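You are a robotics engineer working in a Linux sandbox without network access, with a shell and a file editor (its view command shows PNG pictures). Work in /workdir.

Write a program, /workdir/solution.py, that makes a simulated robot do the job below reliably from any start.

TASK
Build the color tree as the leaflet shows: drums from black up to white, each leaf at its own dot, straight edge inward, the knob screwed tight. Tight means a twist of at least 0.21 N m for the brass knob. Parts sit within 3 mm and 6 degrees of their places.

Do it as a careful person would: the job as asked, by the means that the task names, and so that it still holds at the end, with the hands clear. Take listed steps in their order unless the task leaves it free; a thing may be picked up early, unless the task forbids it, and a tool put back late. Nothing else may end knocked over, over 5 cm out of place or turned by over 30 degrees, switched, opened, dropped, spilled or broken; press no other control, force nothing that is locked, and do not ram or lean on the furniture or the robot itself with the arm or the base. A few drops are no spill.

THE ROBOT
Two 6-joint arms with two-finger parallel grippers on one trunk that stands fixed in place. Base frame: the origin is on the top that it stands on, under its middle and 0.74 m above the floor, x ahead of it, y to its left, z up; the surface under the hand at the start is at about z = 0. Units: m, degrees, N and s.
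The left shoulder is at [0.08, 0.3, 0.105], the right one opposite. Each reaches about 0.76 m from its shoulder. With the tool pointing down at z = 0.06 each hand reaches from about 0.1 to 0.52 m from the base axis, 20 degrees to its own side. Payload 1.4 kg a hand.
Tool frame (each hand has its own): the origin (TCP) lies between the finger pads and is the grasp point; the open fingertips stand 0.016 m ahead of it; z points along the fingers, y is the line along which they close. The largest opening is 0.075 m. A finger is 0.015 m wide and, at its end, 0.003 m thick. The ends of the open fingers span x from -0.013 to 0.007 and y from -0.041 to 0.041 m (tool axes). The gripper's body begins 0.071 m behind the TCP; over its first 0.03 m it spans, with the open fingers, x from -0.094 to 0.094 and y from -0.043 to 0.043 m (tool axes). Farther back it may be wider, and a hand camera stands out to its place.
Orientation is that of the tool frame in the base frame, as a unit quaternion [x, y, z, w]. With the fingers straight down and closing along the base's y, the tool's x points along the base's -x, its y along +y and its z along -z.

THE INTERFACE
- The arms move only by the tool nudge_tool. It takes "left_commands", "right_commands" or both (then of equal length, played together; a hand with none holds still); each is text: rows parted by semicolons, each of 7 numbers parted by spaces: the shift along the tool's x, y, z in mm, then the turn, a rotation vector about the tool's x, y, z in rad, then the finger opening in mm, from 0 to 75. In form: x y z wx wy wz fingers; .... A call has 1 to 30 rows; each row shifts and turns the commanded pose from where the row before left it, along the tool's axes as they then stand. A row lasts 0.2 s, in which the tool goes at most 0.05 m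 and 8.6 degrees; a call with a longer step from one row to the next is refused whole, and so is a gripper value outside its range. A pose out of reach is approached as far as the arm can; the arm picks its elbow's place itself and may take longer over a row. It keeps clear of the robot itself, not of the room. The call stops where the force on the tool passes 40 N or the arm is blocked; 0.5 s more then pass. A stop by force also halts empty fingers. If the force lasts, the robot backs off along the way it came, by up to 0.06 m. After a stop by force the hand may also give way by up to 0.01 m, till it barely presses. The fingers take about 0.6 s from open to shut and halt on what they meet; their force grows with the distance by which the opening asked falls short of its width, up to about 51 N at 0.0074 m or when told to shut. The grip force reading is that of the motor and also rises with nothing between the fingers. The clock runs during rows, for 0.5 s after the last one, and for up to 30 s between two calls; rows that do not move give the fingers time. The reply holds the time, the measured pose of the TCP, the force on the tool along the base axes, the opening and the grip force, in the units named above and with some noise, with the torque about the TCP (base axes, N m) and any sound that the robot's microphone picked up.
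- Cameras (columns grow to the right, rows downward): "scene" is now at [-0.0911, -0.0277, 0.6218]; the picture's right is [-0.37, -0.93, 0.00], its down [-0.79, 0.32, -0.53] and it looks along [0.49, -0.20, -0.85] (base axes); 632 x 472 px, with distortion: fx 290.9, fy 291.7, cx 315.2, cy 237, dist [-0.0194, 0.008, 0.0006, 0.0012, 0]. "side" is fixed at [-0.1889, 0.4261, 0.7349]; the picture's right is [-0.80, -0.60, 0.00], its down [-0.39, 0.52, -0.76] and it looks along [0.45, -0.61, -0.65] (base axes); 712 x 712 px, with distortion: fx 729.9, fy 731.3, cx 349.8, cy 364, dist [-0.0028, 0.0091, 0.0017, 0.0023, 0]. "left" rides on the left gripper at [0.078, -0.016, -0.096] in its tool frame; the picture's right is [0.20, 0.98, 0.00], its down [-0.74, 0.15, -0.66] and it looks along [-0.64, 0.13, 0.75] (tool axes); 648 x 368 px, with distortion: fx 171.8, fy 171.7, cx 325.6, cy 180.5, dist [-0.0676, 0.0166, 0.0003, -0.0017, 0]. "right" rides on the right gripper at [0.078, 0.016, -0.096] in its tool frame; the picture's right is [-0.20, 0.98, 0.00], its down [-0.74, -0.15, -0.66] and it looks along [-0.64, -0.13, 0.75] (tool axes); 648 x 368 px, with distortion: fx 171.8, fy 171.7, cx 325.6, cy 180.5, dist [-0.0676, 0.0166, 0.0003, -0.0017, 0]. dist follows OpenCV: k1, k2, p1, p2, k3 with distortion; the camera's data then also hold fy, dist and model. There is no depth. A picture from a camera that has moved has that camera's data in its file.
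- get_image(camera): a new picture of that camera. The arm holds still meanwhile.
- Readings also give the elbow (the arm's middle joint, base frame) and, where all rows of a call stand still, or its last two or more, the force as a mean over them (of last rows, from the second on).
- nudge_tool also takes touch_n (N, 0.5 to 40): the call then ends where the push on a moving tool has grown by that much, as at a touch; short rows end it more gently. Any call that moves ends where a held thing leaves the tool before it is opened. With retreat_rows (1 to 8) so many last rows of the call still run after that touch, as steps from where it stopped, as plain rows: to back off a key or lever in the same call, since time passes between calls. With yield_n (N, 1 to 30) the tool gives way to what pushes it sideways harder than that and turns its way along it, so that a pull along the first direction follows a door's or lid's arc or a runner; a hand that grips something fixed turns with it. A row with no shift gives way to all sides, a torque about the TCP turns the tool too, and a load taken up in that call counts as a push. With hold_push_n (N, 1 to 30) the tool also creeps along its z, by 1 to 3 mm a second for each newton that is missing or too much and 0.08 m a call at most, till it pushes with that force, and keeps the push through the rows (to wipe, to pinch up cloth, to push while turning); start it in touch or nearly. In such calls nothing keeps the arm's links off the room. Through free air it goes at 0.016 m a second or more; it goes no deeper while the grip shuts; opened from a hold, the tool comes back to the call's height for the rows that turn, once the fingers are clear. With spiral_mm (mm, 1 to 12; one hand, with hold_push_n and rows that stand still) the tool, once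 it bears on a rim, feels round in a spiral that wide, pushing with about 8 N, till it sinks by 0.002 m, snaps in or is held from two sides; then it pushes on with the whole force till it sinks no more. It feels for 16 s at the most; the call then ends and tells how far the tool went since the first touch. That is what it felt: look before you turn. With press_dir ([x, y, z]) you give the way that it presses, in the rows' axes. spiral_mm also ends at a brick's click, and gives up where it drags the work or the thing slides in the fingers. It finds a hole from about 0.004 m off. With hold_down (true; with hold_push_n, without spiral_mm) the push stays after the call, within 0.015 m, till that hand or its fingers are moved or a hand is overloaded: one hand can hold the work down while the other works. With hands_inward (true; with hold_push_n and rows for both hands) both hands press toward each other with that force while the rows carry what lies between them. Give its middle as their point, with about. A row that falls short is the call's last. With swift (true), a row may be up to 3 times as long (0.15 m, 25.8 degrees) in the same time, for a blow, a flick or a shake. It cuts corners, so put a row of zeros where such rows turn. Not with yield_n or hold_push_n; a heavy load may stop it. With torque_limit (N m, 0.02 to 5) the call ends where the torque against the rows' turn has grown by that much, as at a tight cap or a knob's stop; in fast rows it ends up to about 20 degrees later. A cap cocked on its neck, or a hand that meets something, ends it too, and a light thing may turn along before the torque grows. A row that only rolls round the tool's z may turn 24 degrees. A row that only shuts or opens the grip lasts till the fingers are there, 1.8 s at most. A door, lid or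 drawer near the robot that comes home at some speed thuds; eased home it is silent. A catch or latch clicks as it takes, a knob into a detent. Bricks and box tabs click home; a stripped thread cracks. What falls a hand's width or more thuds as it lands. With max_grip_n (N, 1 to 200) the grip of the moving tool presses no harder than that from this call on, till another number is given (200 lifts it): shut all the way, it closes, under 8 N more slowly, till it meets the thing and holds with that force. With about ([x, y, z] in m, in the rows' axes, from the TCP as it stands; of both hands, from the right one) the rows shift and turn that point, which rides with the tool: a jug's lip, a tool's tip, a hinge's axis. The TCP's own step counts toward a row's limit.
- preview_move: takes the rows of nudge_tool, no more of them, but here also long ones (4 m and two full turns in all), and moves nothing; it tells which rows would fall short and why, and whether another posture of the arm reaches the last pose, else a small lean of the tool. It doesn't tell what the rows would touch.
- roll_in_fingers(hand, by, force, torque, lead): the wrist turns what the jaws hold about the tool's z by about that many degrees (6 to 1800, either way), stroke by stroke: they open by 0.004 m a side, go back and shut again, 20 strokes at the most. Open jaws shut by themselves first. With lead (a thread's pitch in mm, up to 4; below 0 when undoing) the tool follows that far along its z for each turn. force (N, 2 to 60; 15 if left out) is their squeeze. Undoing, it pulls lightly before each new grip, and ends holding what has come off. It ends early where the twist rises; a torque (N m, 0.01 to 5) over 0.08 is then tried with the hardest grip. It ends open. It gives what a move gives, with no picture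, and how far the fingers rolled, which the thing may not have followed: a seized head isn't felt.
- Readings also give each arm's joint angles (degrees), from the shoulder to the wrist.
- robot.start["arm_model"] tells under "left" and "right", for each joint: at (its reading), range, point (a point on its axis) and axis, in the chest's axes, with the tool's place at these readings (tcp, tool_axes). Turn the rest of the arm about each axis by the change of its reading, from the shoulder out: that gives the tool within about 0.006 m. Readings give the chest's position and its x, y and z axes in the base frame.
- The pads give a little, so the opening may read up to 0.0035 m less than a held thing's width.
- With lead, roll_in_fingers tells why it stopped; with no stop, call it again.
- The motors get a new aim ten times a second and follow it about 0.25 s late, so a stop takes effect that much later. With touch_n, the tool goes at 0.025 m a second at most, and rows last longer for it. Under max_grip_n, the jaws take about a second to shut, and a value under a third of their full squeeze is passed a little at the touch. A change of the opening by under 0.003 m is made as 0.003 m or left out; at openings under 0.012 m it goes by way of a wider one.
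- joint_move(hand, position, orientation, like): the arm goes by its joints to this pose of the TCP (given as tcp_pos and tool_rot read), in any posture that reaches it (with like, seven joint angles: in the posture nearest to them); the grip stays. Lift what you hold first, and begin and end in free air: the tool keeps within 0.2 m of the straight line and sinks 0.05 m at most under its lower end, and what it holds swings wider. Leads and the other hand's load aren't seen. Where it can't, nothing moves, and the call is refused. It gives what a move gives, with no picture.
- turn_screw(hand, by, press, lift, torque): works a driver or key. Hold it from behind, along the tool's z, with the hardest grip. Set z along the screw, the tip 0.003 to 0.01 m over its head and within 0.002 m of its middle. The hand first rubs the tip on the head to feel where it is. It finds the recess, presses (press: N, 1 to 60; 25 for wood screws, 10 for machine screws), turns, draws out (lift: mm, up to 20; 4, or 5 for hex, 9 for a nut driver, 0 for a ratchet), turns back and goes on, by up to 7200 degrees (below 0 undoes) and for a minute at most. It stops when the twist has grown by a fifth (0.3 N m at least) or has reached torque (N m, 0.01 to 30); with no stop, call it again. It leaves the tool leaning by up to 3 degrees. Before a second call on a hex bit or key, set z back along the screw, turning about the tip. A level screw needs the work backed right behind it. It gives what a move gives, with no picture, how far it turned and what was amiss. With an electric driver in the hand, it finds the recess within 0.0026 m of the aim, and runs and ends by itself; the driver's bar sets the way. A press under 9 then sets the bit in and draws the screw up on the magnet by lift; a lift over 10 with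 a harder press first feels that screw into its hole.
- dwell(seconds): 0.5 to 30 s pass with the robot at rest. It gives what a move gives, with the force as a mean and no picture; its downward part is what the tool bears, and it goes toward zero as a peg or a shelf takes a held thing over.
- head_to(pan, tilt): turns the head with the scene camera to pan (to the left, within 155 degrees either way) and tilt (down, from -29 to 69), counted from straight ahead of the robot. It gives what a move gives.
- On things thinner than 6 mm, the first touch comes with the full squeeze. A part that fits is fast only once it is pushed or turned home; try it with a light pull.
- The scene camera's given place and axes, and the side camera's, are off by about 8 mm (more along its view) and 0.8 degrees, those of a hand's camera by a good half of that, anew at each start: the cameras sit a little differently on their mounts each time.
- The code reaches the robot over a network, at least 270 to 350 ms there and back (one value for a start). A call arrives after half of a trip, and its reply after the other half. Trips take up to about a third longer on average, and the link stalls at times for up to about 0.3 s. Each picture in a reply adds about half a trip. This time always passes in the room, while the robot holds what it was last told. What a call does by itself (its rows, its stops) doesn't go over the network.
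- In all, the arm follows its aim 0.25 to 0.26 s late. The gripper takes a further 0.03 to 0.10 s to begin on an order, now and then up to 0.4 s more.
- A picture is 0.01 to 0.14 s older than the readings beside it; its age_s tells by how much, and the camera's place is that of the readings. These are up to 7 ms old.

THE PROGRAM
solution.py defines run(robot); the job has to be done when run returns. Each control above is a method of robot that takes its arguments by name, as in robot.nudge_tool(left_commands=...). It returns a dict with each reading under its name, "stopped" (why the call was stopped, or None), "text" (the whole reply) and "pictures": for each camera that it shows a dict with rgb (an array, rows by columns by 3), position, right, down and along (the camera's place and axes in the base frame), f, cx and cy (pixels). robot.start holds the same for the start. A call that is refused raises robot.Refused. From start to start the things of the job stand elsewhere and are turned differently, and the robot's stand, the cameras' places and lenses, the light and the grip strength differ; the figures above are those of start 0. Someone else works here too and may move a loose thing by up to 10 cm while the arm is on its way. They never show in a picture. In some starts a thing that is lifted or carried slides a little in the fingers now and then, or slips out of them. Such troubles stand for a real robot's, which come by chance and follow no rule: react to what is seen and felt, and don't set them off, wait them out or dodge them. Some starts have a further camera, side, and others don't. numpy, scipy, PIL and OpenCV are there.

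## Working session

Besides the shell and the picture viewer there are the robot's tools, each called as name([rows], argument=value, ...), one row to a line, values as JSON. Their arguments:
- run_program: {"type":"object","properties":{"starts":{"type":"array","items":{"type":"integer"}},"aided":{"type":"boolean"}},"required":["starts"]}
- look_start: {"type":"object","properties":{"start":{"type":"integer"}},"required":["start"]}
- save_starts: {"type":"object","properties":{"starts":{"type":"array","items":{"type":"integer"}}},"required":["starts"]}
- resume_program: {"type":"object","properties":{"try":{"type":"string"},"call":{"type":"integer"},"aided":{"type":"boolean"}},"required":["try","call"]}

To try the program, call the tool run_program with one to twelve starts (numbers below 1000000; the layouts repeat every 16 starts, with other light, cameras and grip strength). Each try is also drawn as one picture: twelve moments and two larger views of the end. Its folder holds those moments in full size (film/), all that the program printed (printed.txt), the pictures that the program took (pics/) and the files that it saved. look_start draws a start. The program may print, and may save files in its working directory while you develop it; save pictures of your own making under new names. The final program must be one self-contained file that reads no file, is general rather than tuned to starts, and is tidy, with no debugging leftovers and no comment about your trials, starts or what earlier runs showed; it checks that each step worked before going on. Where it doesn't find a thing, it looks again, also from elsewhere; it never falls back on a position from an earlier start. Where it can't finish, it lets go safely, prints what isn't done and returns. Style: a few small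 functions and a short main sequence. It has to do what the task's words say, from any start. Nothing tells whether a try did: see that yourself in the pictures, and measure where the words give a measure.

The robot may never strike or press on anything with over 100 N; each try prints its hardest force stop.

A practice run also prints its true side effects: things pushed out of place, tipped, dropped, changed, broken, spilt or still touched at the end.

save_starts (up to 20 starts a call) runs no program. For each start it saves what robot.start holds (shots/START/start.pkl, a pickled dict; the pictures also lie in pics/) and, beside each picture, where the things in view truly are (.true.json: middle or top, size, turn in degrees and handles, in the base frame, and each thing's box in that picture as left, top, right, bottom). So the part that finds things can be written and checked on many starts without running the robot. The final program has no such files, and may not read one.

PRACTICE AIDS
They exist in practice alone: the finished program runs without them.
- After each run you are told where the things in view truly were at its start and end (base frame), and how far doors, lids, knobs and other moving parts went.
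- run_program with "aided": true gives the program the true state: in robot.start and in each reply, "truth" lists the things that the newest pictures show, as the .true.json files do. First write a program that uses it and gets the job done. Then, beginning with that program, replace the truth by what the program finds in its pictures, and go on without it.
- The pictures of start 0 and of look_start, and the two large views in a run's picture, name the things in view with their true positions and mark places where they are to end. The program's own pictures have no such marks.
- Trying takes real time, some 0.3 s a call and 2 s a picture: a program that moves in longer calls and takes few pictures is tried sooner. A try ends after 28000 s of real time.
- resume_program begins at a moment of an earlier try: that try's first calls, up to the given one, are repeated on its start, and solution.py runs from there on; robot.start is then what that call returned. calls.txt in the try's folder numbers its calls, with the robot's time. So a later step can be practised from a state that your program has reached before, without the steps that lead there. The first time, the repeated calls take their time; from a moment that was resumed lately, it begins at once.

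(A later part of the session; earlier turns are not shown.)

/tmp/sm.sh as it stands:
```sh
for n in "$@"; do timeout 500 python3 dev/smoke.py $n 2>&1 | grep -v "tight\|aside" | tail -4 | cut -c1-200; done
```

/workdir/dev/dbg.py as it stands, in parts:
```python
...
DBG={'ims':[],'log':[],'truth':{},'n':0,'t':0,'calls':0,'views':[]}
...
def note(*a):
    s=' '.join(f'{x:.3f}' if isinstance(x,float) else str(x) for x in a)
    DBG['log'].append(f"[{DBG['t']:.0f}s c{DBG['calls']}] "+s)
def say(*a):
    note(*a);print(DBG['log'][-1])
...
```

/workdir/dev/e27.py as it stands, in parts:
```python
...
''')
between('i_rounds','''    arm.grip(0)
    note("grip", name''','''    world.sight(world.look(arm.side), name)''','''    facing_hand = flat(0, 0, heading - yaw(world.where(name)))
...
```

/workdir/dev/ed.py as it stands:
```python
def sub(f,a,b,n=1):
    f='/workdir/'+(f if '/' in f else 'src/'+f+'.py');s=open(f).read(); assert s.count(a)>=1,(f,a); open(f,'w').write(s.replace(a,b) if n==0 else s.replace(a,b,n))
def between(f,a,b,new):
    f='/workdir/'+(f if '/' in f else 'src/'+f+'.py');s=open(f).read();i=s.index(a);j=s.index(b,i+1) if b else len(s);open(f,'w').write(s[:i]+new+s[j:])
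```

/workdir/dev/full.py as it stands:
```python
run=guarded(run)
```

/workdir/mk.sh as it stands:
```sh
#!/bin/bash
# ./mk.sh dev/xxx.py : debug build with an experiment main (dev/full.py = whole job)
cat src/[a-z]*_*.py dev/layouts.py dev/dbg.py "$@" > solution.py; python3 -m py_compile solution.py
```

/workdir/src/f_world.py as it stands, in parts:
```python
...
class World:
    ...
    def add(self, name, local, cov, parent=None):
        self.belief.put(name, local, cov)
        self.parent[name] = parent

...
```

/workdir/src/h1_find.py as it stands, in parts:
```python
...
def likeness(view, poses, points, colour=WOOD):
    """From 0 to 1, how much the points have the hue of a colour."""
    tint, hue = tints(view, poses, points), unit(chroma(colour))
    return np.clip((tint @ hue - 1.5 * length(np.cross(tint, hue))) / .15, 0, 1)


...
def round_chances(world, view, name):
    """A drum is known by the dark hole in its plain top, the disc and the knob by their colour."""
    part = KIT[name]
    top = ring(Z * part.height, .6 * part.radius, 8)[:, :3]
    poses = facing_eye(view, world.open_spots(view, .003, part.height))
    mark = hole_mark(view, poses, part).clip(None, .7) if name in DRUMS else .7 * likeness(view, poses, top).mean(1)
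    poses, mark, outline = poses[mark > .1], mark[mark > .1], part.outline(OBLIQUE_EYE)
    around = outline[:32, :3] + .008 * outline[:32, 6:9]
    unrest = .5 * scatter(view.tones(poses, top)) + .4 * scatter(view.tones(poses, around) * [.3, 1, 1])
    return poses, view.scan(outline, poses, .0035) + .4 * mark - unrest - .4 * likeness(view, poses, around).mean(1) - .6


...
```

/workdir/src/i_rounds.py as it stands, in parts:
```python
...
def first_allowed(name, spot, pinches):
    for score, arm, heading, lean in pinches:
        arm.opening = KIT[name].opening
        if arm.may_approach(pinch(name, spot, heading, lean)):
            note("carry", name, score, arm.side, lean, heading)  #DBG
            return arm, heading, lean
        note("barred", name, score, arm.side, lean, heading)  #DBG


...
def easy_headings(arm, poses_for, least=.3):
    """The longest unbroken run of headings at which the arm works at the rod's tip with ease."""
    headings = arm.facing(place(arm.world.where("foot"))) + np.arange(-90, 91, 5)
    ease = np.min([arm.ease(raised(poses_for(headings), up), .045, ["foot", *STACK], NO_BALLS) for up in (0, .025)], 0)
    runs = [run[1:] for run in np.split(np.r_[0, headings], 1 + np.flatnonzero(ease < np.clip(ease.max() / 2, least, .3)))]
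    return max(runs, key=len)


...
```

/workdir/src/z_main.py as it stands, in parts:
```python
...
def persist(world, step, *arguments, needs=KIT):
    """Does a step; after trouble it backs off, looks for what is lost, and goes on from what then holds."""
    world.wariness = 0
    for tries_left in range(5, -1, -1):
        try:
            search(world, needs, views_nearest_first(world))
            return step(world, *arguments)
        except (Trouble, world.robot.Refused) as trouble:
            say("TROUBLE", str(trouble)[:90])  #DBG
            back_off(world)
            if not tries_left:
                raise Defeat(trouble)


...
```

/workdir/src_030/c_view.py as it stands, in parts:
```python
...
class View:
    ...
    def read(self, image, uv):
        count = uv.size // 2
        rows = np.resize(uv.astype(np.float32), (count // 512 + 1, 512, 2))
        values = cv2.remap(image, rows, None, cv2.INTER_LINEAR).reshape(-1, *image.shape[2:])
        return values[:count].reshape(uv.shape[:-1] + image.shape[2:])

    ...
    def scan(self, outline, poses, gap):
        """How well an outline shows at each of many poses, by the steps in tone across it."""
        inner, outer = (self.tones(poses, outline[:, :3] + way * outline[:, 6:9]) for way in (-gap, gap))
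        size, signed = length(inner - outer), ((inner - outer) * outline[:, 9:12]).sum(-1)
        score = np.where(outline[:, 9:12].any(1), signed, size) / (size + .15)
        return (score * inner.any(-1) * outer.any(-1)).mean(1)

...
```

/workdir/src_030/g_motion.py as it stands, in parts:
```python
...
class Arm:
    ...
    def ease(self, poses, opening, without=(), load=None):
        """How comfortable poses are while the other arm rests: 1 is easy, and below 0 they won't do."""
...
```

```bash
cd /workdir; cat > fin.sh <<'E'
#!/bin/bash
# ./fin.sh [out] : the clean, self-contained program
cat src/[a-z]*_*.py | grep -v '#DBG' > ${1:-solution.py}; python3 -m py_compile ${1:-solution.py}
E
chmod +x fin.sh; ./fin.sh /tmp/final.py; wc /tmp/final.py; awk 'length>120{print FILENAME": "FNR": "length}' /tmp/final.py; python3 -m pyflakes /tmp/final.py 2>&1 | head; python3 - <<'E'
import ast,re,collections
s=open('/tmp/final.py').read();t=ast.parse(s)
names=collections.Counter(re.findall(r'[A-Za-z_]\w*',s))
defs=set()
for n in ast.walk(t):
    if isinstance(n,(ast.FunctionDef,ast.ClassDef)): defs.add(n.name)
    if isinstance(n,ast.Name) and isinstance(n.ctx,ast.Store): defs.add(n.id)
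    if isinstance(n,ast.Attribute) and isinstance(n.ctx,ast.Store): defs.add(n.attr)
print('once:',[d for d in defs if names[d]<2])
for f in ast.walk(t):
    if isinstance(f,ast.FunctionDef):
        st={n.id for n in ast.walk(f) if isinstance(n,ast.Name) and isinstance(n.ctx,ast.Store)}|{a.arg for a in f.args.args}
        ld={n.id for n in ast.walk(f) if isinstance(n,ast.Name) and isinstance(n.ctx,ast.Load)}
        if st-ld-{'_','self'}: print(f.name,st-ld-{'_','self'})
        if f.end_lineno-f.lineno>24: print('long',f.name,f.end_lineno-f.lineno)
print(sum(isinstance(f,ast.FunctionDef) for f in ast.walk(t)))
E
grep -n "debug\|say(\|note(" /tmp/final.py | head
```

```text
 2008 11516 94584 /tmp/final.py
/tmp/final.py: 1131: 121
/tmp/final.py: 1536: 123
python3.13: No module named pyflakes
once: []
first_allowed {'score'}
long turn_foot 31
outline {'eye'}
outline {'eye'}
218
```

```bash
cd /workdir; sed -n '1131p;1536p' /tmp/final.py; cd dev; python3 - <<'E'
from ed import *
sub('i_rounds','''    for score, arm, heading, lean in pinches:
        arm.opening''','''    for _, arm, heading, lean in pinches:
        arm.opening''')
sub('i_rounds','note("carry", name, score, arm','note("carry", name, _, arm')
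sub('i_rounds','note("barred", name, score, arm','note("barred", name, _, arm')
sub('i_rounds','''    runs = [run[1:] for run in np.split(np.r_[0, headings], 1 + np.flatnonzero(ease < np.clip(ease.max() / 2, least, .3)))]
    return max(runs, key=len)''','''    breaks = np.flatnonzero(ease < np.clip(ease.max() / 2, least, .3))
    return max((part[1:] for part in np.split(np.r_[0, headings], 1 + breaks)), key=len)''')
sub('h1_find','''    return poses, view.scan(outline, poses, .0035) + .4 * mark - unrest - .4 * likeness(view, poses, around).mean(1) - .6''','''    amid_wood = likeness(view, poses, around).mean(1)
    return poses, view.scan(outline, poses, .0035) + .4 * (mark - amid_wood) - unrest - .6''')
sub('z_main','''            say("TROUBLE", str(trouble)[:90])  #DBG
''','''            note("TROUBLE", str(trouble)[:90])  #DBG
            print("Trouble:", trouble)
''')
E
cd ..; ./fin.sh /tmp/final.py; awk 'length>120{print FILENAME": "FNR": "length}' /tmp/final.py; bash /tmp/sm.sh 4; cp -r src src_032; ./mk.sh dev/full.py
```

```text
    return poses, view.scan(outline, poses, .0035) + .4 * mark - unrest - .4 * likeness(view, poses, around).mean(1) - .6
    runs = [run[1:] for run in np.split(np.r_[0, headings], 1 + np.flatnonzero(ease < np.clip(ease.max() / 2, least, .3)))]
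The colour tree is built.
layout 4 robot time 1740 cpu 57
```

run_program(starts=[112,113,114,115,116,117,118,119,120,121,122,123], aided=true)

```text
start 112: the program ran to its end; ended at 1882 s after 763 calls; force stops 0; side effects: none; picture: runs/032_start112/film.png
truly, at the start (base frame, m): color tree foot middle [0.284, -0.171, 0.087], turned 177.0 degrees; black drum middle [0.264, -0.345, 0.016], turned 128.0 degrees; dark grey drum middle [0.125, 0.059, 0.014], turned 165.0 degrees; light grey drum middle [0.25, -0.424, 0.016], turned 37.0 degrees; white drum middle [0.23, -0.03, 0.015], turned 175.0 degrees; green hue leaf middle [0.425, 0.122, 0.075], turned 24.0 degrees; red hue leaf middle [0.444, 0.08, 0.076], turned 24.0 degrees; purple hue leaf middle [0.463, 0.039, 0.076], turned 24.0 degrees; yellow hue leaf middle [0.482, -0.003, 0.075], turned 24.0 degrees; blue hue leaf middle [0.376, -0.348, 0.076], turned 35.0 degrees; pink hue leaf middle [0.403, -0.386, 0.075], turned 35.0 degrees; orange hue leaf middle [0.43, -0.423, 0.075], turned 35.0 degrees; teal hue leaf middle [0.448, -0.467, 0.075], turned 35.0 degrees; top disc middle [0.238, 0.185, 0.007], turned -54.0 degrees; brass knob middle [0.296, -0.579, 0.009], turned 91.0 degrees; leaf holder middle [0.434, 0.051, 0.012], turned -66.0 degrees
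truly, at the end (base frame, m): color tree foot middle [0.264, -0.177, 0.087], turned -151.0 degrees; black drum middle [0.263, -0.178, 0.041], turned -130.0 degrees; dark grey drum middle [0.263, -0.177, 0.071], turned -99.0 degrees; light grey drum middle [0.264, -0.177, 0.101], turned 153.0 degrees; white drum middle [0.264, -0.177, 0.131], turned 148.0 degrees; green hue leaf middle [0.246, -0.241, 0.078], turned -106.0 degrees; red hue leaf middle [0.231, -0.12, 0.078], turned 119.0 degrees; purple hue leaf middle [0.321, -0.145, 0.078], turned 29.0 degrees; yellow hue leaf middle [0.206, -0.21, 0.078], turned -151.0 degrees; blue hue leaf middle [0.327, -0.195, 0.078], turned -15.0 degrees; pink hue leaf middle [0.281, -0.114, 0.078], turned 74.0 degrees; orange hue leaf middle [0.2, -0.16, 0.078], turned 165.0 degrees; teal hue leaf middle [0.291, -0.226, 0.078], turned -61.0 degrees; top disc middle [0.264, -0.177, 0.153], turned -34.0 degrees; brass knob middle [0.264, -0.177, 0.169], turned -99.0 degrees; set square middle [0.069, 0.619, 0.187], turned 104.0 degrees
Trouble: the light grey drum is not where it was
[871s c343] retake green 2.626
[1400s c565] missed rod disc [  1.4   0.3 170.8]
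[1473s c599] tighten right 25 77.131 -90.000
[1875s c750] tight 2152.435 -0.020
[1882s c754] believed ye0.2 gr0.6 te0.1 bl0.1 pu0.3 pi0.2 re0.1 or0.3 retakes 1
[1882s c754] true ye1.0 gr0.6 te0.5 bl0.5 pu0.7 pi1.3 re1.2 or1.3 [0.041, 0.071, 0.101, 0.131, 0.153, 0.169]
The colour tree is built.

start 113: the program ran to its end; ended at 1349 s after 559 calls; force stops 0; side effects: none; picture: runs/032_start113/film.png
truly, at the start (base frame, m): color tree foot middle [0.361, 0.021, 0.087], turned 168.0 degrees; black drum middle [0.231, -0.156, 0.016], turned 64.0 degrees; dark grey drum middle [0.227, 0.193, 0.014], turned -80.0 degrees; light grey drum middle [0.145, -0.219, 0.016], turned 146.0 degrees; white drum middle [0.188, 0.12, 0.015], turned -34.0 degrees; green hue leaf middle [0.386, 0.323, 0.075], turned 2.0 degrees; red hue leaf middle [0.387, 0.277, 0.076], turned 2.0 degrees; purple hue leaf middle [0.389, 0.231, 0.076], turned 2.0 degrees; yellow hue leaf middle [0.391, 0.185, 0.075], turned 2.0 degrees; blue hue leaf middle [0.472, -0.14, 0.076], turned -1.0 degrees; pink hue leaf middle [0.472, -0.186, 0.075], turned -1.0 degrees; orange hue leaf middle [0.471, -0.232, 0.075], turned -1.0 degrees; teal hue leaf middle [0.46, -0.283, 0.075], turned -1.0 degrees; top disc middle [0.256, 0.312, 0.007], turned 62.0 degrees; brass knob middle [0.313, -0.173, 0.009], turned -155.0 degrees; leaf holder middle [0.367, 0.253, 0.012], turned -88.0 degrees
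truly, at the end (base frame, m): color tree foot middle [0.348, 0.011, 0.087], turned 61.0 degrees; black drum middle [0.348, 0.012, 0.042], turned 66.0 degrees; dark grey drum middle [0.349, 0.011, 0.071], turned 123.0 degrees; light grey drum middle [0.348, 0.011, 0.101], turned 155.0 degrees; white drum middle [0.349, 0.011, 0.132], turned -170.0 degrees; green hue leaf middle [0.33, 0.075, 0.078], turned 106.0 degrees; red hue leaf middle [0.388, 0.275, 0.076], turned 2.0 degrees; purple hue leaf middle [0.389, 0.229, 0.076], turned 2.0 degrees; yellow hue leaf middle [0.391, 0.184, 0.075], turned 2.0 degrees; blue hue leaf middle [0.285, -0.007, 0.078], turned -164.0 degrees; pink hue leaf middle [0.472, -0.186, 0.075], turned -1.0 degrees; orange hue leaf middle [0.471, -0.232, 0.075], turned -1.0 degrees; teal hue leaf middle [0.208, 0.175, 0.002], turned 23.0 degrees; top disc middle [0.256, 0.312, 0.007], turned 62.0 degrees; brass knob middle [0.313, -0.173, 0.009], turned -155.0 degrees; leaf holder middle [0.368, 0.251, 0.012], turned -88.0 degrees
Trouble: the first holder is not where it was
Trouble: the second holder is not where it was
Trouble: the first holder is not where it was
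Trouble: the second holder is not where it was
Trouble: the black drum is not where it was
[225s c81] missed rod black [ -0.9   0.5 171.2]
[239s c87] missed rod black [ -2.8  -1.3 171.4]
[254s c93] missed rod black [  0.6  -2.5 171.5]
[268s c99] missed rod black [  2.6   0.6 171.5]
[282s c105] missed rod black [ -1.1   3.  172. ]
[297s c111] missed rod black [ -3.4   2.  172.4]
[311s c117] missed rod black [ -6.   -2.4 172.4]
[325s c123] missed rod black [ -2.6  -4.1 172.1]
[340s c129] missed rod black [ -0.4  -3.6 172.4]
[354s c135] missed rod black [  2.   -2.6 172.1]
[369s c141] missed rod black [  4.3   1.5 172.1]
[383s c147] missed rod black [  1.3   4.3 172.3]
[398s c153] missed rod black [ -1.    5.4 172.1]
[412s c159] missed rod black [ -4.3   4.5 172.4]
[427s c165] missed rod black [ -6.6   1.2 172.3]
Trouble: the black drum does not go onto the rod
Trouble: the dark grey drum is not where it was
Trouble: the light grey drum is not where it was
[566s c218] aside light grey ('right', -4, np.int64(-5))
[644s c251] missed rod light grey [ -1.4   1.  171.1]
[658s c257] missed rod light grey [ -3.7  -0.7 171. ]
[673s c263] missed rod light grey [ -0.5  -1.3 170.6]
[687s c269] missed rod light grey [  1.1   1.4 171. ]
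[702s c275] missed rod light grey [ -0.8   3.7 171. ]
[716s c281] missed rod light grey [ -4.3   2.2 170.9]
Trouble: the white drum is not where it was
Trouble: the teal leaf missed its slot
Trouble: the teal leaf missed its slot
Trouble: the teal leaf missed its slot
Trouble: the teal leaf missed its slot
Trouble: the teal leaf missed its slot
Trouble: the teal leaf missed its slot
Giving up: the teal leaf missed its slot
[1348s c540] believed gr0.4 bl0.2 retakes 0
[1348s c540] true ye115.8 gr0.6 te181.5 bl0.5 pu285.2 pi170.4 re296.5 or267.9 [0.042, 0.071, 0.101, 0.132, 0.007, 0.009]
Not done: the disc is not in its place; the knob is not in its place; the yellow leaf is not in its place; the teal leaf is not in its place; the purple leaf is not in its place; the pink leaf is not in its place; the red leaf is not in its place; the orange leaf is not in its place; the knob is not tight

start 114: the program ran to its end; ended at 352 s after 129 calls; force stops 0; side effects: none; picture: runs/032_start114/film.png
truly, at the start (base frame, m): color tree foot middle [0.401, -0.156, 0.087], turned 179.0 degrees; black drum middle [0.2, -0.158, 0.016], turned -107.0 degrees; dark grey drum middle [0.168, 0.097, 0.014], turned 144.0 degrees; light grey drum middle [0.24, -0.275, 0.016], turned -3.0 degrees; white drum middle [0.2, -0.039, 0.015], turned -178.0 degrees; green hue leaf middle [0.401, 0.142, 0.075], turned 8.0 degrees; red hue leaf middle [0.408, 0.096, 0.076], turned 8.0 degrees; purple hue leaf middle [0.414, 0.051, 0.076], turned 8.0 degrees; yellow hue leaf middle [0.421, 0.005, 0.075], turned 8.0 degrees; blue hue leaf middle [0.378, -0.362, 0.076], turned -2.0 degrees; pink hue leaf middle [0.376, -0.408, 0.075], turned -2.0 degrees; orange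 hue leaf middle [0.374, -0.454, 0.075], turned -2.0 degrees; teal hue leaf middle [0.361, -0.499, 0.075], turned -2.0 degrees; top disc middle [0.177, 0.209, 0.007], turned 155.0 degrees; brass knob middle [0.219, -0.423, 0.009], turned -82.0 degrees; leaf holder middle [0.39, 0.071, 0.012], turned -82.0 degrees
truly, at the end (base frame, m): color tree foot middle [0.401, -0.156, 0.087], turned 179.0 degrees; black drum middle [0.4, -0.156, 0.042], turned -97.0 degrees; dark grey drum middle [0.401, -0.155, 0.071], turned 93.0 degrees; light grey drum middle [0.104, -0.178, 0.019], turned 55.0 degrees; white drum middle [0.2, -0.039, 0.015], turned -178.0 degrees; green hue leaf middle [0.401, 0.142, 0.075], turned 8.0 degrees; red hue leaf middle [0.408, 0.096, 0.076], turned 8.0 degrees; purple hue leaf middle [0.414, 0.051, 0.076], turned 8.0 degrees; yellow hue leaf middle [0.421, 0.005, 0.075], turned 8.0 degrees; blue hue leaf middle [0.378, -0.362, 0.076], turned -2.0 degrees; pink hue leaf middle [0.376, -0.408, 0.075], turned -2.0 degrees; orange hue leaf middle [0.374, -0.454, 0.075], turned -2.0 degrees; teal hue leaf middle [0.361, -0.499, 0.075], turned -2.0 degrees; top disc middle [0.177, 0.209, 0.007], turned 155.0 degrees; brass knob middle [0.219, -0.423, 0.009], turned -82.0 degrees; leaf holder middle [0.354, -0.43, 0.012], turned -92.0 degrees
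[230s c83]   ! right ['heard: thud'] stopped in row 5 (right hand): the held thing left the tool; the comma
Trouble: the light grey drum slipped out of the fingers
Giving up: cannot find the light grey drum
[351s c121] believed retakes 0
[351s c121] true ye181.5 gr347.1 te290.2 bl172.8 pu214.8 pi306.6 re186.1 or346.0 [0.042, 0.071, 0.019, 0.015, 0.007, 0.009]
Not done: the light grey drum is not in its place; the white drum is not in its place; the disc is not in its place; the knob is not in its place; the yellow leaf is not in its place; the green leaf is not in its place; the teal leaf is not in its place; the blue leaf is not in its place; the purple leaf is not in its place; the pink leaf is not in its place; the red leaf is not in its place; the orange leaf is not in its place; the knob is not tight

start 115: the program ran to its end; ended at 2006 s after 803 calls; force stops 0; side effects: none; picture: runs/032_start115/film.png
truly, at the start (base frame, m): color tree foot middle [0.281, -0.037, 0.087], turned -70.0 degrees; black drum middle [0.018, -0.141, 0.016], turned 93.0 degrees; dark grey drum middle [0.017, 0.156, 0.014], turned 24.0 degrees; light grey drum middle [0.096, -0.165, 0.016], turned -121.0 degrees; white drum middle [0.101, 0.003, 0.015], turned 148.0 degrees; green hue leaf middle [0.335, 0.287, 0.075], turned 7.0 degrees; red hue leaf middle [0.34, 0.241, 0.076], turned 7.0 degrees; purple hue leaf middle [0.345, 0.201, 0.076], turned 7.0 degrees; yellow hue leaf middle [0.35, 0.155, 0.075], turned 7.0 degrees; blue hue leaf middle [0.346, -0.257, 0.076], turned 30.0 degrees; pink hue leaf middle [0.369, -0.297, 0.075], turned 30.0 degrees; orange hue leaf middle [0.391, -0.337, 0.075], turned 30.0 degrees; teal hue leaf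 middle [0.405, -0.382, 0.075], turned 30.0 degrees; top disc middle [0.215, 0.293, 0.007], turned -141.0 degrees; brass knob middle [0.152, -0.342, 0.009], turned -82.0 degrees; leaf holder middle [0.321, 0.221, 0.012], turned -83.0 degrees
truly, at the end (base frame, m): color tree foot middle [0.263, -0.048, 0.087], turned -180.0 degrees; black drum middle [0.262, -0.048, 0.041], turned 73.0 degrees; dark grey drum middle [0.263, -0.048, 0.071], turned -87.0 degrees; light grey drum middle [0.262, -0.048, 0.101], turned 178.0 degrees; white drum middle [0.262, -0.048, 0.131], turned 125.0 degrees; green hue leaf middle [0.216, -0.095, 0.078], turned -135.0 degrees; red hue leaf middle [0.262, 0.018, 0.078], turned 91.0 degrees; purple hue leaf middle [0.328, -0.047, 0.078], turned 1.0 degrees; yellow hue leaf middle [0.196, -0.049, 0.078], turned -180.0 degrees; blue hue leaf middle [0.31, -0.094, 0.078], turned -45.0 degrees; pink hue leaf middle [0.309, -0.001, 0.078], turned 45.0 degrees; orange hue leaf middle [0.215, -0.002, 0.078], turned 136.0 degrees; teal hue leaf middle [0.263, -0.104, 0.078], turned -90.0 degrees; top disc middle [0.262, -0.048, 0.153], turned 98.0 degrees; brass knob middle [0.263, -0.048, 0.169], turned 150.0 degrees; leaf holder middle [0.321, 0.221, 0.012], turned -83.0 degrees
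[239s c82] aside dark grey ('left', -78, np.int64(10))
[1493s c588] aside knob ('right', 41, np.int64(-15))
Trouble: the right arm cannot get there
[1508s c595] aside knob ('right', -41, np.int64(-25))
[1591s c631] tighten right 25 96.434 -90.000
[1999s c782] tight 2157.930 -0.040
[2005s c785] believed ye0.0 gr0.1 te0.5 bl0.3 pu0.4 pi0.5 re0.1 or0.1 retakes 0
[2005s c785] true ye1.4 gr0.5 te0.5 bl0.7 pu1.4 pi0.7 re1.0 or1.5 [0.041, 0.071, 0.101, 0.131, 0.153, 0.169]
The colour tree is built.

start 116: the program ran to its end; ended at 1840 s after 739 calls; force stops 0; side effects: none; picture: runs/032_start116/film.png
truly, at the start (base frame, m): color tree foot middle [0.375, -0.037, 0.087], turned -177.0 degrees; black drum middle [0.198, -0.189, 0.016], turned -34.0 degrees; dark grey drum middle [0.266, 0.145, 0.014], turned -94.0 degrees; light grey drum middle [0.265, -0.23, 0.016], turned 171.0 degrees; white drum middle [0.189, 0.09, 0.015], turned 33.0 degrees; green hue leaf middle [0.48, 0.256, 0.075], turned -12.0 degrees; red hue leaf middle [0.471, 0.211, 0.076], turned -12.0 degrees; purple hue leaf middle [0.461, 0.166, 0.076], turned -12.0 degrees; yellow hue leaf middle [0.452, 0.121, 0.075], turned -12.0 degrees; blue hue leaf middle [0.457, -0.226, 0.076], turned -23.0 degrees; pink hue leaf middle [0.44, -0.269, 0.075], turned -23.0 degrees; orange hue leaf middle [0.422, -0.311, 0.075], turned -23.0 degrees; teal hue leaf middle [0.394, -0.349, 0.075], turned -23.0 degrees; top disc middle [0.255, 0.34, 0.007], turned -93.0 degrees; brass knob middle [0.203, -0.331, 0.009], turned -13.0 degrees; leaf holder middle [0.445, 0.192, 0.012], turned -102.0 degrees
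truly, at the end (base frame, m): color tree foot middle [0.366, -0.04, 0.087], turned -132.0 degrees; black drum middle [0.366, -0.04, 0.042], turned 46.0 degrees; dark grey drum middle [0.366, -0.039, 0.071], turned -85.0 degrees; light grey drum middle [0.366, -0.039, 0.101], turned -124.0 degrees; white drum middle [0.366, -0.04, 0.131], turned 48.0 degrees; green hue leaf middle [0.369, -0.106, 0.078], turned -87.0 degrees; red hue leaf middle [0.317, 0.004, 0.078], turned 138.0 degrees; purple hue leaf middle [0.41, 0.009, 0.078], turned 48.0 degrees; yellow hue leaf middle [0.322, -0.089, 0.078], turned -132.0 degrees; blue hue leaf middle [0.432, -0.037, 0.078], turned 3.0 degrees; pink hue leaf middle [0.363, 0.026, 0.078], turned 93.0 degrees; orange hue leaf middle [0.3, -0.043, 0.078], turned -177.0 degrees; teal hue leaf middle [0.407, -0.077, 0.078], turned -42.0 degrees; top disc middle [0.366, -0.039, 0.153], turned -40.0 degrees; brass knob middle [0.366, -0.04, 0.169], turned 110.0 degrees; leaf holder middle [0.411, -0.281, 0.012], turned -113.0 degrees
Trouble: the blue leaf missed its slot
[1426s c576] tighten right 30 86.010 -90.000
[1834s c728] tight 2151.770 -0.010
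[1840s c731] believed ye0.2 gr0.3 te0.3 bl0.2 pu0.3 pi0.1 re0.7 or0.3 retakes 0
[1840s c731] true ye0.2 gr0.5 te0.3 bl0.5 pu0.2 pi0.5 re0.2 or0.5 [0.042, 0.071, 0.101, 0.131, 0.153, 0.169]
The colour tree is built.

start 117: the program ran to its end; ended at 1938 s after 763 calls; force stops 0; side effects: none; picture: runs/032_start117/film.png
truly, at the start (base frame, m): color tree foot middle [0.412, -0.213, 0.087], turned 6.0 degrees; black drum middle [0.252, -0.422, 0.016], turned 137.0 degrees; dark grey drum middle [0.101, -0.044, 0.014], turned 120.0 degrees; light grey drum middle [0.185, -0.45, 0.016], turned 172.0 degrees; white drum middle [0.227, -0.179, 0.015], turned 14.0 degrees; green hue leaf middle [0.448, 0.109, 0.075], turned -11.0 degrees; red hue leaf middle [0.438, 0.064, 0.076], turned -11.0 degrees; purple hue leaf middle [0.43, 0.018, 0.076], turned -11.0 degrees; yellow hue leaf middle [0.421, -0.027, 0.075], turned -11.0 degrees; blue hue leaf middle [0.399, -0.387, 0.076], turned -7.0 degrees; pink hue leaf middle [0.394, -0.433, 0.075], turned -7.0 degrees; orange hue leaf middle [0.389, -0.479, 0.075], turned -7.0 degrees; teal hue leaf middle [0.373, -0.523, 0.075], turned -7.0 degrees; top disc middle [0.122, -0.181, 0.007], turned -138.0 degrees; brass knob middle [0.116, -0.474, 0.009], turned -137.0 degrees; leaf holder middle [0.413, 0.045, 0.012], turned -101.0 degrees
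truly, at the end (base frame, m): color tree foot middle [0.406, -0.206, 0.087], turned -142.0 degrees; black drum middle [0.406, -0.206, 0.041], turned 101.0 degrees; dark grey drum middle [0.406, -0.207, 0.071], turned -146.0 degrees; light grey drum middle [0.406, -0.206, 0.101], turned 29.0 degrees; white drum middle [0.406, -0.206, 0.131], turned 161.0 degrees; green hue leaf middle [0.397, -0.272, 0.078], turned -97.0 degrees; red hue leaf middle [0.366, -0.154, 0.078], turned 128.0 degrees; purple hue leaf middle [0.458, -0.166, 0.078], turned 38.0 degrees; yellow hue leaf middle [0.354, -0.246, 0.078], turned -142.0 degrees; blue hue leaf middle [0.471, -0.215, 0.078], turned -7.0 degrees; pink hue leaf middle [0.415, -0.141, 0.078], turned 83.0 degrees; orange hue leaf middle [0.341, -0.198, 0.078], turned 173.0 degrees; teal hue leaf middle [0.44, -0.251, 0.078], turned -52.0 degrees; top disc middle [0.406, -0.206, 0.153], turned 148.0 degrees; brass knob middle [0.406, -0.206, 0.169], turned -12.0 degrees; set square middle [0.069, 0.619, 0.187], turned 104.0 degrees
[828s c318] retake purple 2.297
[1367s c529] aside disc ('right', 53, np.int64(-20))
[1387s c538]   ! right [] stopped in row 4 (right hand): the held thing left the tool; the comma
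Trouble: the disc slipped out of the fingers
[1391s c541] aside disc ('right', 54, np.int64(-15))
[1512s c596] tighten right 25 59.424 -90.000
[1932s c749] tight 2161.816 0.000
[1937s c752] believed ye0.1 gr0.1 te0.1 bl0.0 pu0.4 pi0.1 re0.2 or0.1 retakes 1
[1937s c752] true ye0.6 gr1.1 te1.3 bl1.1 pu0.6 pi1.1 re0.6 or0.5 [0.041, 0.071, 0.101, 0.131, 0.153, 0.169]
The colour tree is built.

start 118: the program ran to its end; ended at 1976 s after 799 calls; force stops 0; side effects: none; picture: runs/032_start118/film.png
truly, at the start (base frame, m): color tree foot middle [0.414, -0.006, 0.087], turned 179.0 degrees; black drum middle [0.168, -0.127, 0.016], turned 113.0 degrees; dark grey drum middle [0.254, 0.148, 0.014], turned -54.0 degrees; light grey drum middle [0.194, -0.25, 0.016], turned -49.0 degrees; white drum middle [0.173, 0.108, 0.015], turned -77.0 degrees; green hue leaf middle [0.453, 0.345, 0.075], turned -15.0 degrees; red hue leaf middle [0.441, 0.301, 0.076], turned -15.0 degrees; purple hue leaf middle [0.429, 0.256, 0.076], turned -15.0 degrees; yellow hue leaf middle [0.418, 0.212, 0.075], turned -15.0 degrees; blue hue leaf middle [0.311, -0.211, 0.076], turned 8.0 degrees; pink hue leaf middle [0.318, -0.256, 0.075], turned 8.0 degrees; orange hue leaf middle [0.324, -0.301, 0.075], turned 7.0 degrees; teal hue leaf middle [0.32, -0.348, 0.075], turned 8.0 degrees; top disc middle [0.294, 0.379, 0.007], turned 65.0 degrees; brass knob middle [0.141, -0.324, 0.009], turned 60.0 degrees; leaf holder middle [0.3, -0.282, 0.012], turned -82.0 degrees
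truly, at the end (base frame, m): color tree foot middle [0.403, -0.012, 0.087], turned -99.0 degrees; black drum middle [0.402, -0.012, 0.041], turned -129.0 degrees; dark grey drum middle [0.402, -0.012, 0.071], turned 55.0 degrees; light grey drum middle [0.403, -0.011, 0.101], turned 87.0 degrees; white drum middle [0.402, -0.012, 0.131], turned -23.0 degrees; green hue leaf middle [0.441, -0.065, 0.078], turned -54.0 degrees; red hue leaf middle [0.338, -0.002, 0.078], turned 171.0 degrees; purple hue leaf middle [0.413, 0.053, 0.078], turned 81.0 degrees; yellow hue leaf middle [0.392, -0.077, 0.078], turned -99.0 degrees; blue hue leaf middle [0.456, 0.027, 0.078], turned 36.0 degrees; pink hue leaf middle [0.363, 0.041, 0.078], turned 126.0 degrees; orange hue leaf middle [0.349, -0.051, 0.078], turned -144.0 degrees; teal hue leaf middle [0.457, -0.02, 0.078], turned -9.0 degrees; top disc middle [0.403, -0.012, 0.153], turned 128.0 degrees; brass knob middle [0.403, -0.012, 0.169], turned 107.0 degrees; leaf holder middle [0.3, -0.282, 0.012], turned -82.0 degrees
Trouble: the dark grey drum is not where it was
[955s c376] retake yellow 5.990
[990s c389] retake yellow 4.891
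[1127s c447] retake orange 2.300
[1465s c584] aside knob ('right', -40, np.int64(-35))
[1544s c618] tighten right 35 85.433 -90.000
[1969s c774] tight 2153.485 0.000
[1975s c777] believed ye0.4 gr0.2 te0.1 bl0.2 pu0.1 pi0.8 re0.1 or0.4 retakes 3
[1975s c777] true ye0.7 gr0.9 te1.1 bl0.4 pu0.4 pi1.3 re0.4 or0.6 [0.041, 0.071, 0.101, 0.131, 0.153, 0.169]
The colour tree is built.

start 119: the program ran to its end; ended at 1894 s after 747 calls; force stops 0; side effects: none; picture: runs/032_start119/film.png
truly, at the start (base frame, m): color tree foot middle [0.294, -0.16, 0.087], turned -176.0 degrees; black drum middle [0.294, -0.411, 0.016], turned 91.0 degrees; dark grey drum middle [0.255, 0.068, 0.014], turned 175.0 degrees; light grey drum middle [0.282, -0.307, 0.016], turned -97.0 degrees; white drum middle [0.184, -0.009, 0.015], turned 32.0 degrees; green hue leaf middle [0.415, 0.155, 0.075], turned 16.0 degrees; red hue leaf middle [0.427, 0.111, 0.076], turned 16.0 degrees; purple hue leaf middle [0.44, 0.067, 0.076], turned 16.0 degrees; yellow hue leaf middle [0.453, 0.023, 0.075], turned 16.0 degrees; blue hue leaf middle [0.423, -0.348, 0.076], turned 14.0 degrees; pink hue leaf middle [0.434, -0.392, 0.075], turned 14.0 degrees; orange hue leaf middle [0.445, -0.437, 0.075], turned 14.0 degrees; teal hue leaf middle [0.446, -0.484, 0.075], turned 14.0 degrees; top disc middle [0.223, 0.202, 0.007], turned -86.0 degrees; brass knob middle [0.14, -0.479, 0.009], turned -39.0 degrees; leaf holder middle [0.413, 0.083, 0.012], turned -74.0 degrees
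truly, at the end (base frame, m): color tree foot middle [0.282, -0.172, 0.087], turned -161.0 degrees; black drum middle [0.283, -0.172, 0.041], turned 171.0 degrees; dark grey drum middle [0.283, -0.172, 0.071], turned 156.0 degrees; light grey drum middle [0.282, -0.172, 0.101], turned -131.0 degrees; white drum middle [0.282, -0.172, 0.131], turned 12.0 degrees; green hue leaf middle [0.254, -0.232, 0.078], turned -116.0 degrees; red hue leaf middle [0.261, -0.11, 0.078], turned 109.0 degrees; purple hue leaf middle [0.345, -0.15, 0.078], turned 19.0 degrees; yellow hue leaf middle [0.22, -0.194, 0.078], turned -161.0 degrees; blue hue leaf middle [0.342, -0.201, 0.078], turned -26.0 degrees; pink hue leaf middle [0.311, -0.113, 0.078], turned 64.0 degrees; orange hue leaf middle [0.223, -0.143, 0.078], turned 154.0 degrees; teal hue leaf middle [0.301, -0.224, 0.078], turned -71.0 degrees; top disc middle [0.282, -0.172, 0.153], turned -90.0 degrees; brass knob middle [0.282, -0.172, 0.169], turned 132.0 degrees; set square middle [0.069, 0.669, 0.187], turned 104.0 degrees
[1466s c577] tighten right 25 75.369 -90.000
[1886s c735] tight 2181.324 0.000
[1893s c739] believed ye0.2 gr0.5 te0.2 bl0.1 pu0.3 pi0.3 re0.5 or0.3 retakes 0
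[1893s c739] true ye0.7 gr1.2 te1.0 bl0.7 pu0.8 pi0.3 re0.6 or0.3 [0.041, 0.071, 0.101, 0.131, 0.153, 0.169]
The colour tree is built.

start 120: the program ran to its end; ended at 1287 s after 532 calls; force stops 0; side effects: none; picture: runs/032_start120/film.png
truly, at the start (base frame, m): color tree foot middle [0.253, -0.093, 0.087], turned 5.0 degrees; black drum middle [0.226, -0.294, 0.016], turned -97.0 degrees; dark grey drum middle [0.134, 0.123, 0.014], turned -153.0 degrees; light grey drum middle [0.197, -0.416, 0.016], turned 57.0 degrees; white drum middle [0.175, 0.056, 0.015], turned -156.0 degrees; green hue leaf middle [0.496, 0.23, 0.075], turned -19.0 degrees; red hue leaf middle [0.481, 0.186, 0.076], turned -19.0 degrees; purple hue leaf middle [0.466, 0.143, 0.076], turned -19.0 degrees; yellow hue leaf middle [0.452, 0.099, 0.075], turned -19.0 degrees; blue hue leaf middle [0.447, -0.296, 0.076], turned -18.0 degrees; pink hue leaf middle [0.433, -0.34, 0.075], turned -18.0 degrees; orange hue leaf middle [0.419, -0.384, 0.075], turned -18.0 degrees; teal hue leaf middle [0.395, -0.424, 0.075], turned -18.0 degrees; top disc middle [0.188, 0.318, 0.007], turned -63.0 degrees; brass knob middle [0.229, -0.48, 0.009], turned 23.0 degrees; leaf holder middle [0.454, 0.171, 0.012], turned -109.0 degrees
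truly, at the end (base frame, m): color tree foot middle [0.236, -0.104, 0.087], turned -63.0 degrees; black drum middle [0.237, -0.104, 0.042], turned -51.0 degrees; dark grey drum middle [0.236, -0.104, 0.071], turned 80.0 degrees; light grey drum middle [0.236, -0.104, 0.101], turned 144.0 degrees; white drum middle [0.236, -0.104, 0.132], turned 111.0 degrees; green hue leaf middle [0.299, -0.124, 0.078], turned -18.0 degrees; red hue leaf middle [0.127, -0.024, 0.05], turned -104.0 degrees; purple hue leaf middle [0.206, -0.045, 0.078], turned 117.0 degrees; yellow hue leaf middle [0.267, -0.162, 0.078], turned -63.0 degrees; blue hue leaf middle [0.257, -0.041, 0.078], turned 72.0 degrees; pink hue leaf middle [0.433, -0.34, 0.075], turned -18.0 degrees; orange hue leaf middle [0.419, -0.384, 0.075], turned -18.0 degrees; teal hue leaf middle [0.286, -0.078, 0.078], turned 27.0 degrees; top disc middle [0.188, 0.318, 0.007], turned -63.0 degrees; brass knob middle [0.229, -0.48, 0.009], turned 23.0 degrees; set square middle [0.069, 0.719, 0.187], turned 104.0 degrees
Trouble: the right arm cannot get there
Trouble: the right arm cannot get there
Trouble: the right arm cannot get there
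Trouble: the right arm cannot get there
Trouble: the right arm cannot get there
Trouble: the right arm cannot get there
Giving up: the right arm cannot get there
[1286s c525] believed ye1.3 gr0.3 te0.0 bl0.3 pu0.5 retakes 0
[1286s c525] true ye1.3 gr0.5 te1.0 bl0.6 pu0.2 pi365.0 re124.1 or297.6 [0.042, 0.071, 0.101, 0.132, 0.007, 0.009]
Not done: the disc is not in its place; the knob is not in its place; the pink leaf is not in its place; the red leaf is not in its place; the orange leaf is not in its place; the knob is not tight

start 121: the program ran to its end; ended at 1832 s after 742 calls; force stops 0; side effects: none; picture: runs/032_start121/film.png
truly, at the start (base frame, m): color tree foot middle [0.361, -0.081, 0.087], turned -97.0 degrees; black drum middle [0.247, -0.236, 0.016], turned 155.0 degrees; dark grey drum middle [0.251, 0.134, 0.014], turned -21.0 degrees; light grey drum middle [0.165, -0.258, 0.016], turned 30.0 degrees; white drum middle [0.154, -0.007, 0.015], turned 98.0 degrees; green hue leaf middle [0.378, 0.256, 0.075], turned 2.0 degrees; red hue leaf middle [0.379, 0.21, 0.076], turned 2.0 degrees; purple hue leaf middle [0.38, 0.165, 0.076], turned 2.0 degrees; yellow hue leaf middle [0.382, 0.119, 0.075], turned 2.0 degrees; blue hue leaf middle [0.326, -0.318, 0.076], turned 19.0 degrees; pink hue leaf middle [0.341, -0.361, 0.075], turned 19.0 degrees; orange hue leaf middle [0.356, -0.404, 0.075], turned 19.0 degrees; teal hue leaf middle [0.361, -0.451, 0.075], turned 19.0 degrees; top disc middle [0.169, 0.158, 0.007], turned -101.0 degrees; brass knob middle [0.189, -0.458, 0.009], turned -159.0 degrees; leaf holder middle [0.359, 0.187, 0.012], turned -88.0 degrees
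truly, at the end (base frame, m): color tree foot middle [0.355, -0.092, 0.087], turned 176.0 degrees; black drum middle [0.355, -0.092, 0.041], turned 85.0 degrees; dark grey drum middle [0.355, -0.092, 0.071], turned -159.0 degrees; light grey drum middle [0.354, -0.092, 0.101], turned 32.0 degrees; white drum middle [0.354, -0.092, 0.131], turned -24.0 degrees; green hue leaf middle [0.35, -0.158, 0.078], turned -94.0 degrees; red hue leaf middle [0.311, -0.042, 0.078], turned 131.0 degrees; purple hue leaf middle [0.404, -0.048, 0.078], turned 41.0 degrees; yellow hue leaf middle [0.305, -0.135, 0.078], turned -139.0 degrees; blue hue leaf middle [0.42, -0.096, 0.078], turned -4.0 degrees; pink hue leaf middle [0.359, -0.026, 0.078], turned 86.0 degrees; orange hue leaf middle [0.289, -0.088, 0.078], turned 176.0 degrees; teal hue leaf middle [0.391, -0.134, 0.078], turned -49.0 degrees; top disc middle [0.354, -0.091, 0.153], turned -179.0 degrees; brass knob middle [0.355, -0.092, 0.169], turned 17.0 degrees; leaf holder middle [0.328, -0.39, 0.012], turned -71.0 degrees
Trouble: the black drum is not where it was
Trouble: the left hand is held up
[370s c140]   ! right [] stopped in row 29 (right hand): the held thing left the tool; the comm
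[1418s c575] tighten right 25 80.627 -90.000
[1825s c727] tight 2149.899 -0.010
[1832s c731] believed ye0.1 gr0.0 te0.1 bl0.4 pu0.2 pi1.4 re0.6 or1.9 retakes 0
[1832s c731] true ye50.2 gr50.2 te42.1 bl50.7 pu51.4 pi51.1 re51.1 or51.1 [0.041, 0.071, 0.101, 0.131, 0.153, 0.169]
The colour tree is built.

start 122: the program ran to its end; ended at 1980 s after 790 calls; force stops 0; side effects: none; picture: runs/032_start122/film.png
truly, at the start (base frame, m): color tree foot middle [0.24, -0.192, 0.087], turned -89.0 degrees; black drum middle [0.187, -0.469, 0.016], turned 73.0 degrees; dark grey drum middle [0.182, 0.069, 0.014], turned -104.0 degrees; light grey drum middle [0.255, -0.528, 0.016], turned -169.0 degrees; white drum middle [0.104, -0.016, 0.015], turned 113.0 degrees; green hue leaf middle [0.333, 0.138, 0.075], turned -11.0 degrees; red hue leaf middle [0.324, 0.093, 0.076], turned -11.0 degrees; purple hue leaf middle [0.315, 0.048, 0.076], turned -11.0 degrees; yellow hue leaf middle [0.306, 0.003, 0.075], turned -11.0 degrees; blue hue leaf middle [0.404, -0.348, 0.076], turned 1.0 degrees; pink hue leaf middle [0.405, -0.394, 0.075], turned 1.0 degrees; orange hue leaf middle [0.405, -0.44, 0.075], turned 1.0 degrees; teal hue leaf middle [0.396, -0.487, 0.075], turned 1.0 degrees; top disc middle [0.107, 0.163, 0.007], turned -59.0 degrees; brass knob middle [0.386, -0.561, 0.009], turned -95.0 degrees; leaf holder middle [0.299, 0.075, 0.012], turned -101.0 degrees
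truly, at the end (base frame, m): color tree foot middle [0.227, -0.191, 0.087], turned 155.0 degrees; black drum middle [0.227, -0.191, 0.042], turned 70.0 degrees; dark grey drum middle [0.227, -0.192, 0.071], turned 86.0 degrees; light grey drum middle [0.227, -0.191, 0.101], turned 152.0 degrees; white drum middle [0.227, -0.191, 0.131], turned 67.0 degrees; green hue leaf middle [0.165, -0.213, 0.078], turned -160.0 degrees; red hue leaf middle [0.255, -0.132, 0.078], turned 65.0 degrees; purple hue leaf middle [0.286, -0.22, 0.078], turned -25.0 degrees; yellow hue leaf middle [0.167, -0.163, 0.078], turned 155.0 degrees; blue hue leaf middle [0.249, -0.253, 0.078], turned -70.0 degrees; pink hue leaf middle [0.289, -0.169, 0.078], turned 20.0 degrees; orange hue leaf middle [0.205, -0.129, 0.078], turned 110.0 degrees; teal hue leaf middle [0.203, -0.241, 0.078], turned -115.0 degrees; top disc middle [0.227, -0.191, 0.153], turned -101.0 degrees; brass knob middle [0.227, -0.191, 0.169], turned 62.0 degrees; set square middle [0.069, 0.619, 0.187], turned 104.0 degrees
[1557s c623] tighten right 30 78.198 -90.000
[1972s c778] tight 2165.319 0.040
[1979s c782] believed ye0.0 gr0.1 te0.1 bl0.3 pu0.3 pi0.1 re0.1 or0.3 retakes 0
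[1979s c782] true ye0.2 gr0.6 te0.6 bl0.6 pu1.4 pi0.6 re0.8 or0.6 [0.042, 0.071, 0.101, 0.131, 0.153, 0.169]
The colour tree is built.

start 123: the program ran to its end; ended at 2012 s after 785 calls; force stops 0; side effects: none; picture: runs/032_start123/film.png
truly, at the start (base frame, m): color tree foot middle [0.378, -0.003, 0.087], turned 93.0 degrees; black drum middle [0.194, -0.059, 0.016], turned 69.0 degrees; dark grey drum middle [0.292, 0.279, 0.014], turned 94.0 degrees; light grey drum middle [0.319, -0.239, 0.016], turned 0.0 degrees; white drum middle [0.218, 0.191, 0.015], turned 28.0 degrees; green hue leaf middle [0.411, 0.29, 0.075], turned 0.0 degrees; red hue leaf middle [0.41, 0.245, 0.076], turned -1.0 degrees; purple hue leaf middle [0.41, 0.198, 0.076], turned 0.0 degrees; yellow hue leaf middle [0.41, 0.152, 0.075], turned 0.0 degrees; blue hue leaf middle [0.447, -0.175, 0.076], turned 12.0 degrees; pink hue leaf middle [0.457, -0.22, 0.075], turned 12.0 degrees; orange hue leaf middle [0.468, -0.269, 0.075], turned 12.0 degrees; teal hue leaf middle [0.466, -0.311, 0.075], turned 13.0 degrees; top disc middle [0.191, 0.32, 0.007], turned -102.0 degrees; brass knob middle [0.355, -0.404, 0.009], turned -149.0 degrees; leaf holder middle [0.441, -0.247, 0.012], turned -78.0 degrees
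truly, at the end (base frame, m): color tree foot middle [0.368, 0.0, 0.087], turned -96.0 degrees; black drum middle [0.368, 0.0, 0.041], turned -95.0 degrees; dark grey drum middle [0.368, 0.0, 0.071], turned -155.0 degrees; light grey drum middle [0.369, 0.0, 0.101], turned -160.0 degrees; white drum middle [0.369, 0.0, 0.131], turned 172.0 degrees; green hue leaf middle [0.409, -0.051, 0.078], turned -51.0 degrees; red hue leaf middle [0.303, 0.008, 0.078], turned 174.0 degrees; purple hue leaf middle [0.376, 0.066, 0.078], turned 84.0 degrees; yellow hue leaf middle [0.361, -0.065, 0.078], turned -96.0 degrees; blue hue leaf middle [0.42, 0.042, 0.078], turned 39.0 degrees; pink hue leaf middle [0.327, 0.052, 0.078], turned 129.0 degrees; orange hue leaf middle [0.317, -0.041, 0.078], turned -141.0 degrees; teal hue leaf middle [0.424, -0.006, 0.078], turned -6.0 degrees; top disc middle [0.368, 0.0, 0.153], turned -51.0 degrees; brass knob middle [0.368, 0.0, 0.169], turned 7.0 degrees; leaf holder middle [0.39, 0.221, 0.012], turned -90.0 degrees
[904s c341] retake green 3.554
[1041s c397] retake yellow 2.346
Trouble: the right arm cannot get there
[1451s c563] aside disc ('left', 40, np.int64(-20))
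[1581s c620] tighten left 35 0.914 -90.000
[2004s c770] tight 2147.820 0.000
[2012s c774] believed ye0.3 gr0.7 te0.3 bl0.2 pu0.4 pi0.2 re0.2 or0.4 retakes 2
[2012s c774] true ye0.6 gr0.6 te0.8 bl0.8 pu1.2 pi0.9 re1.3 or0.6 [0.041, 0.071, 0.101, 0.131, 0.153, 0.169]
The colour tree is built.
```

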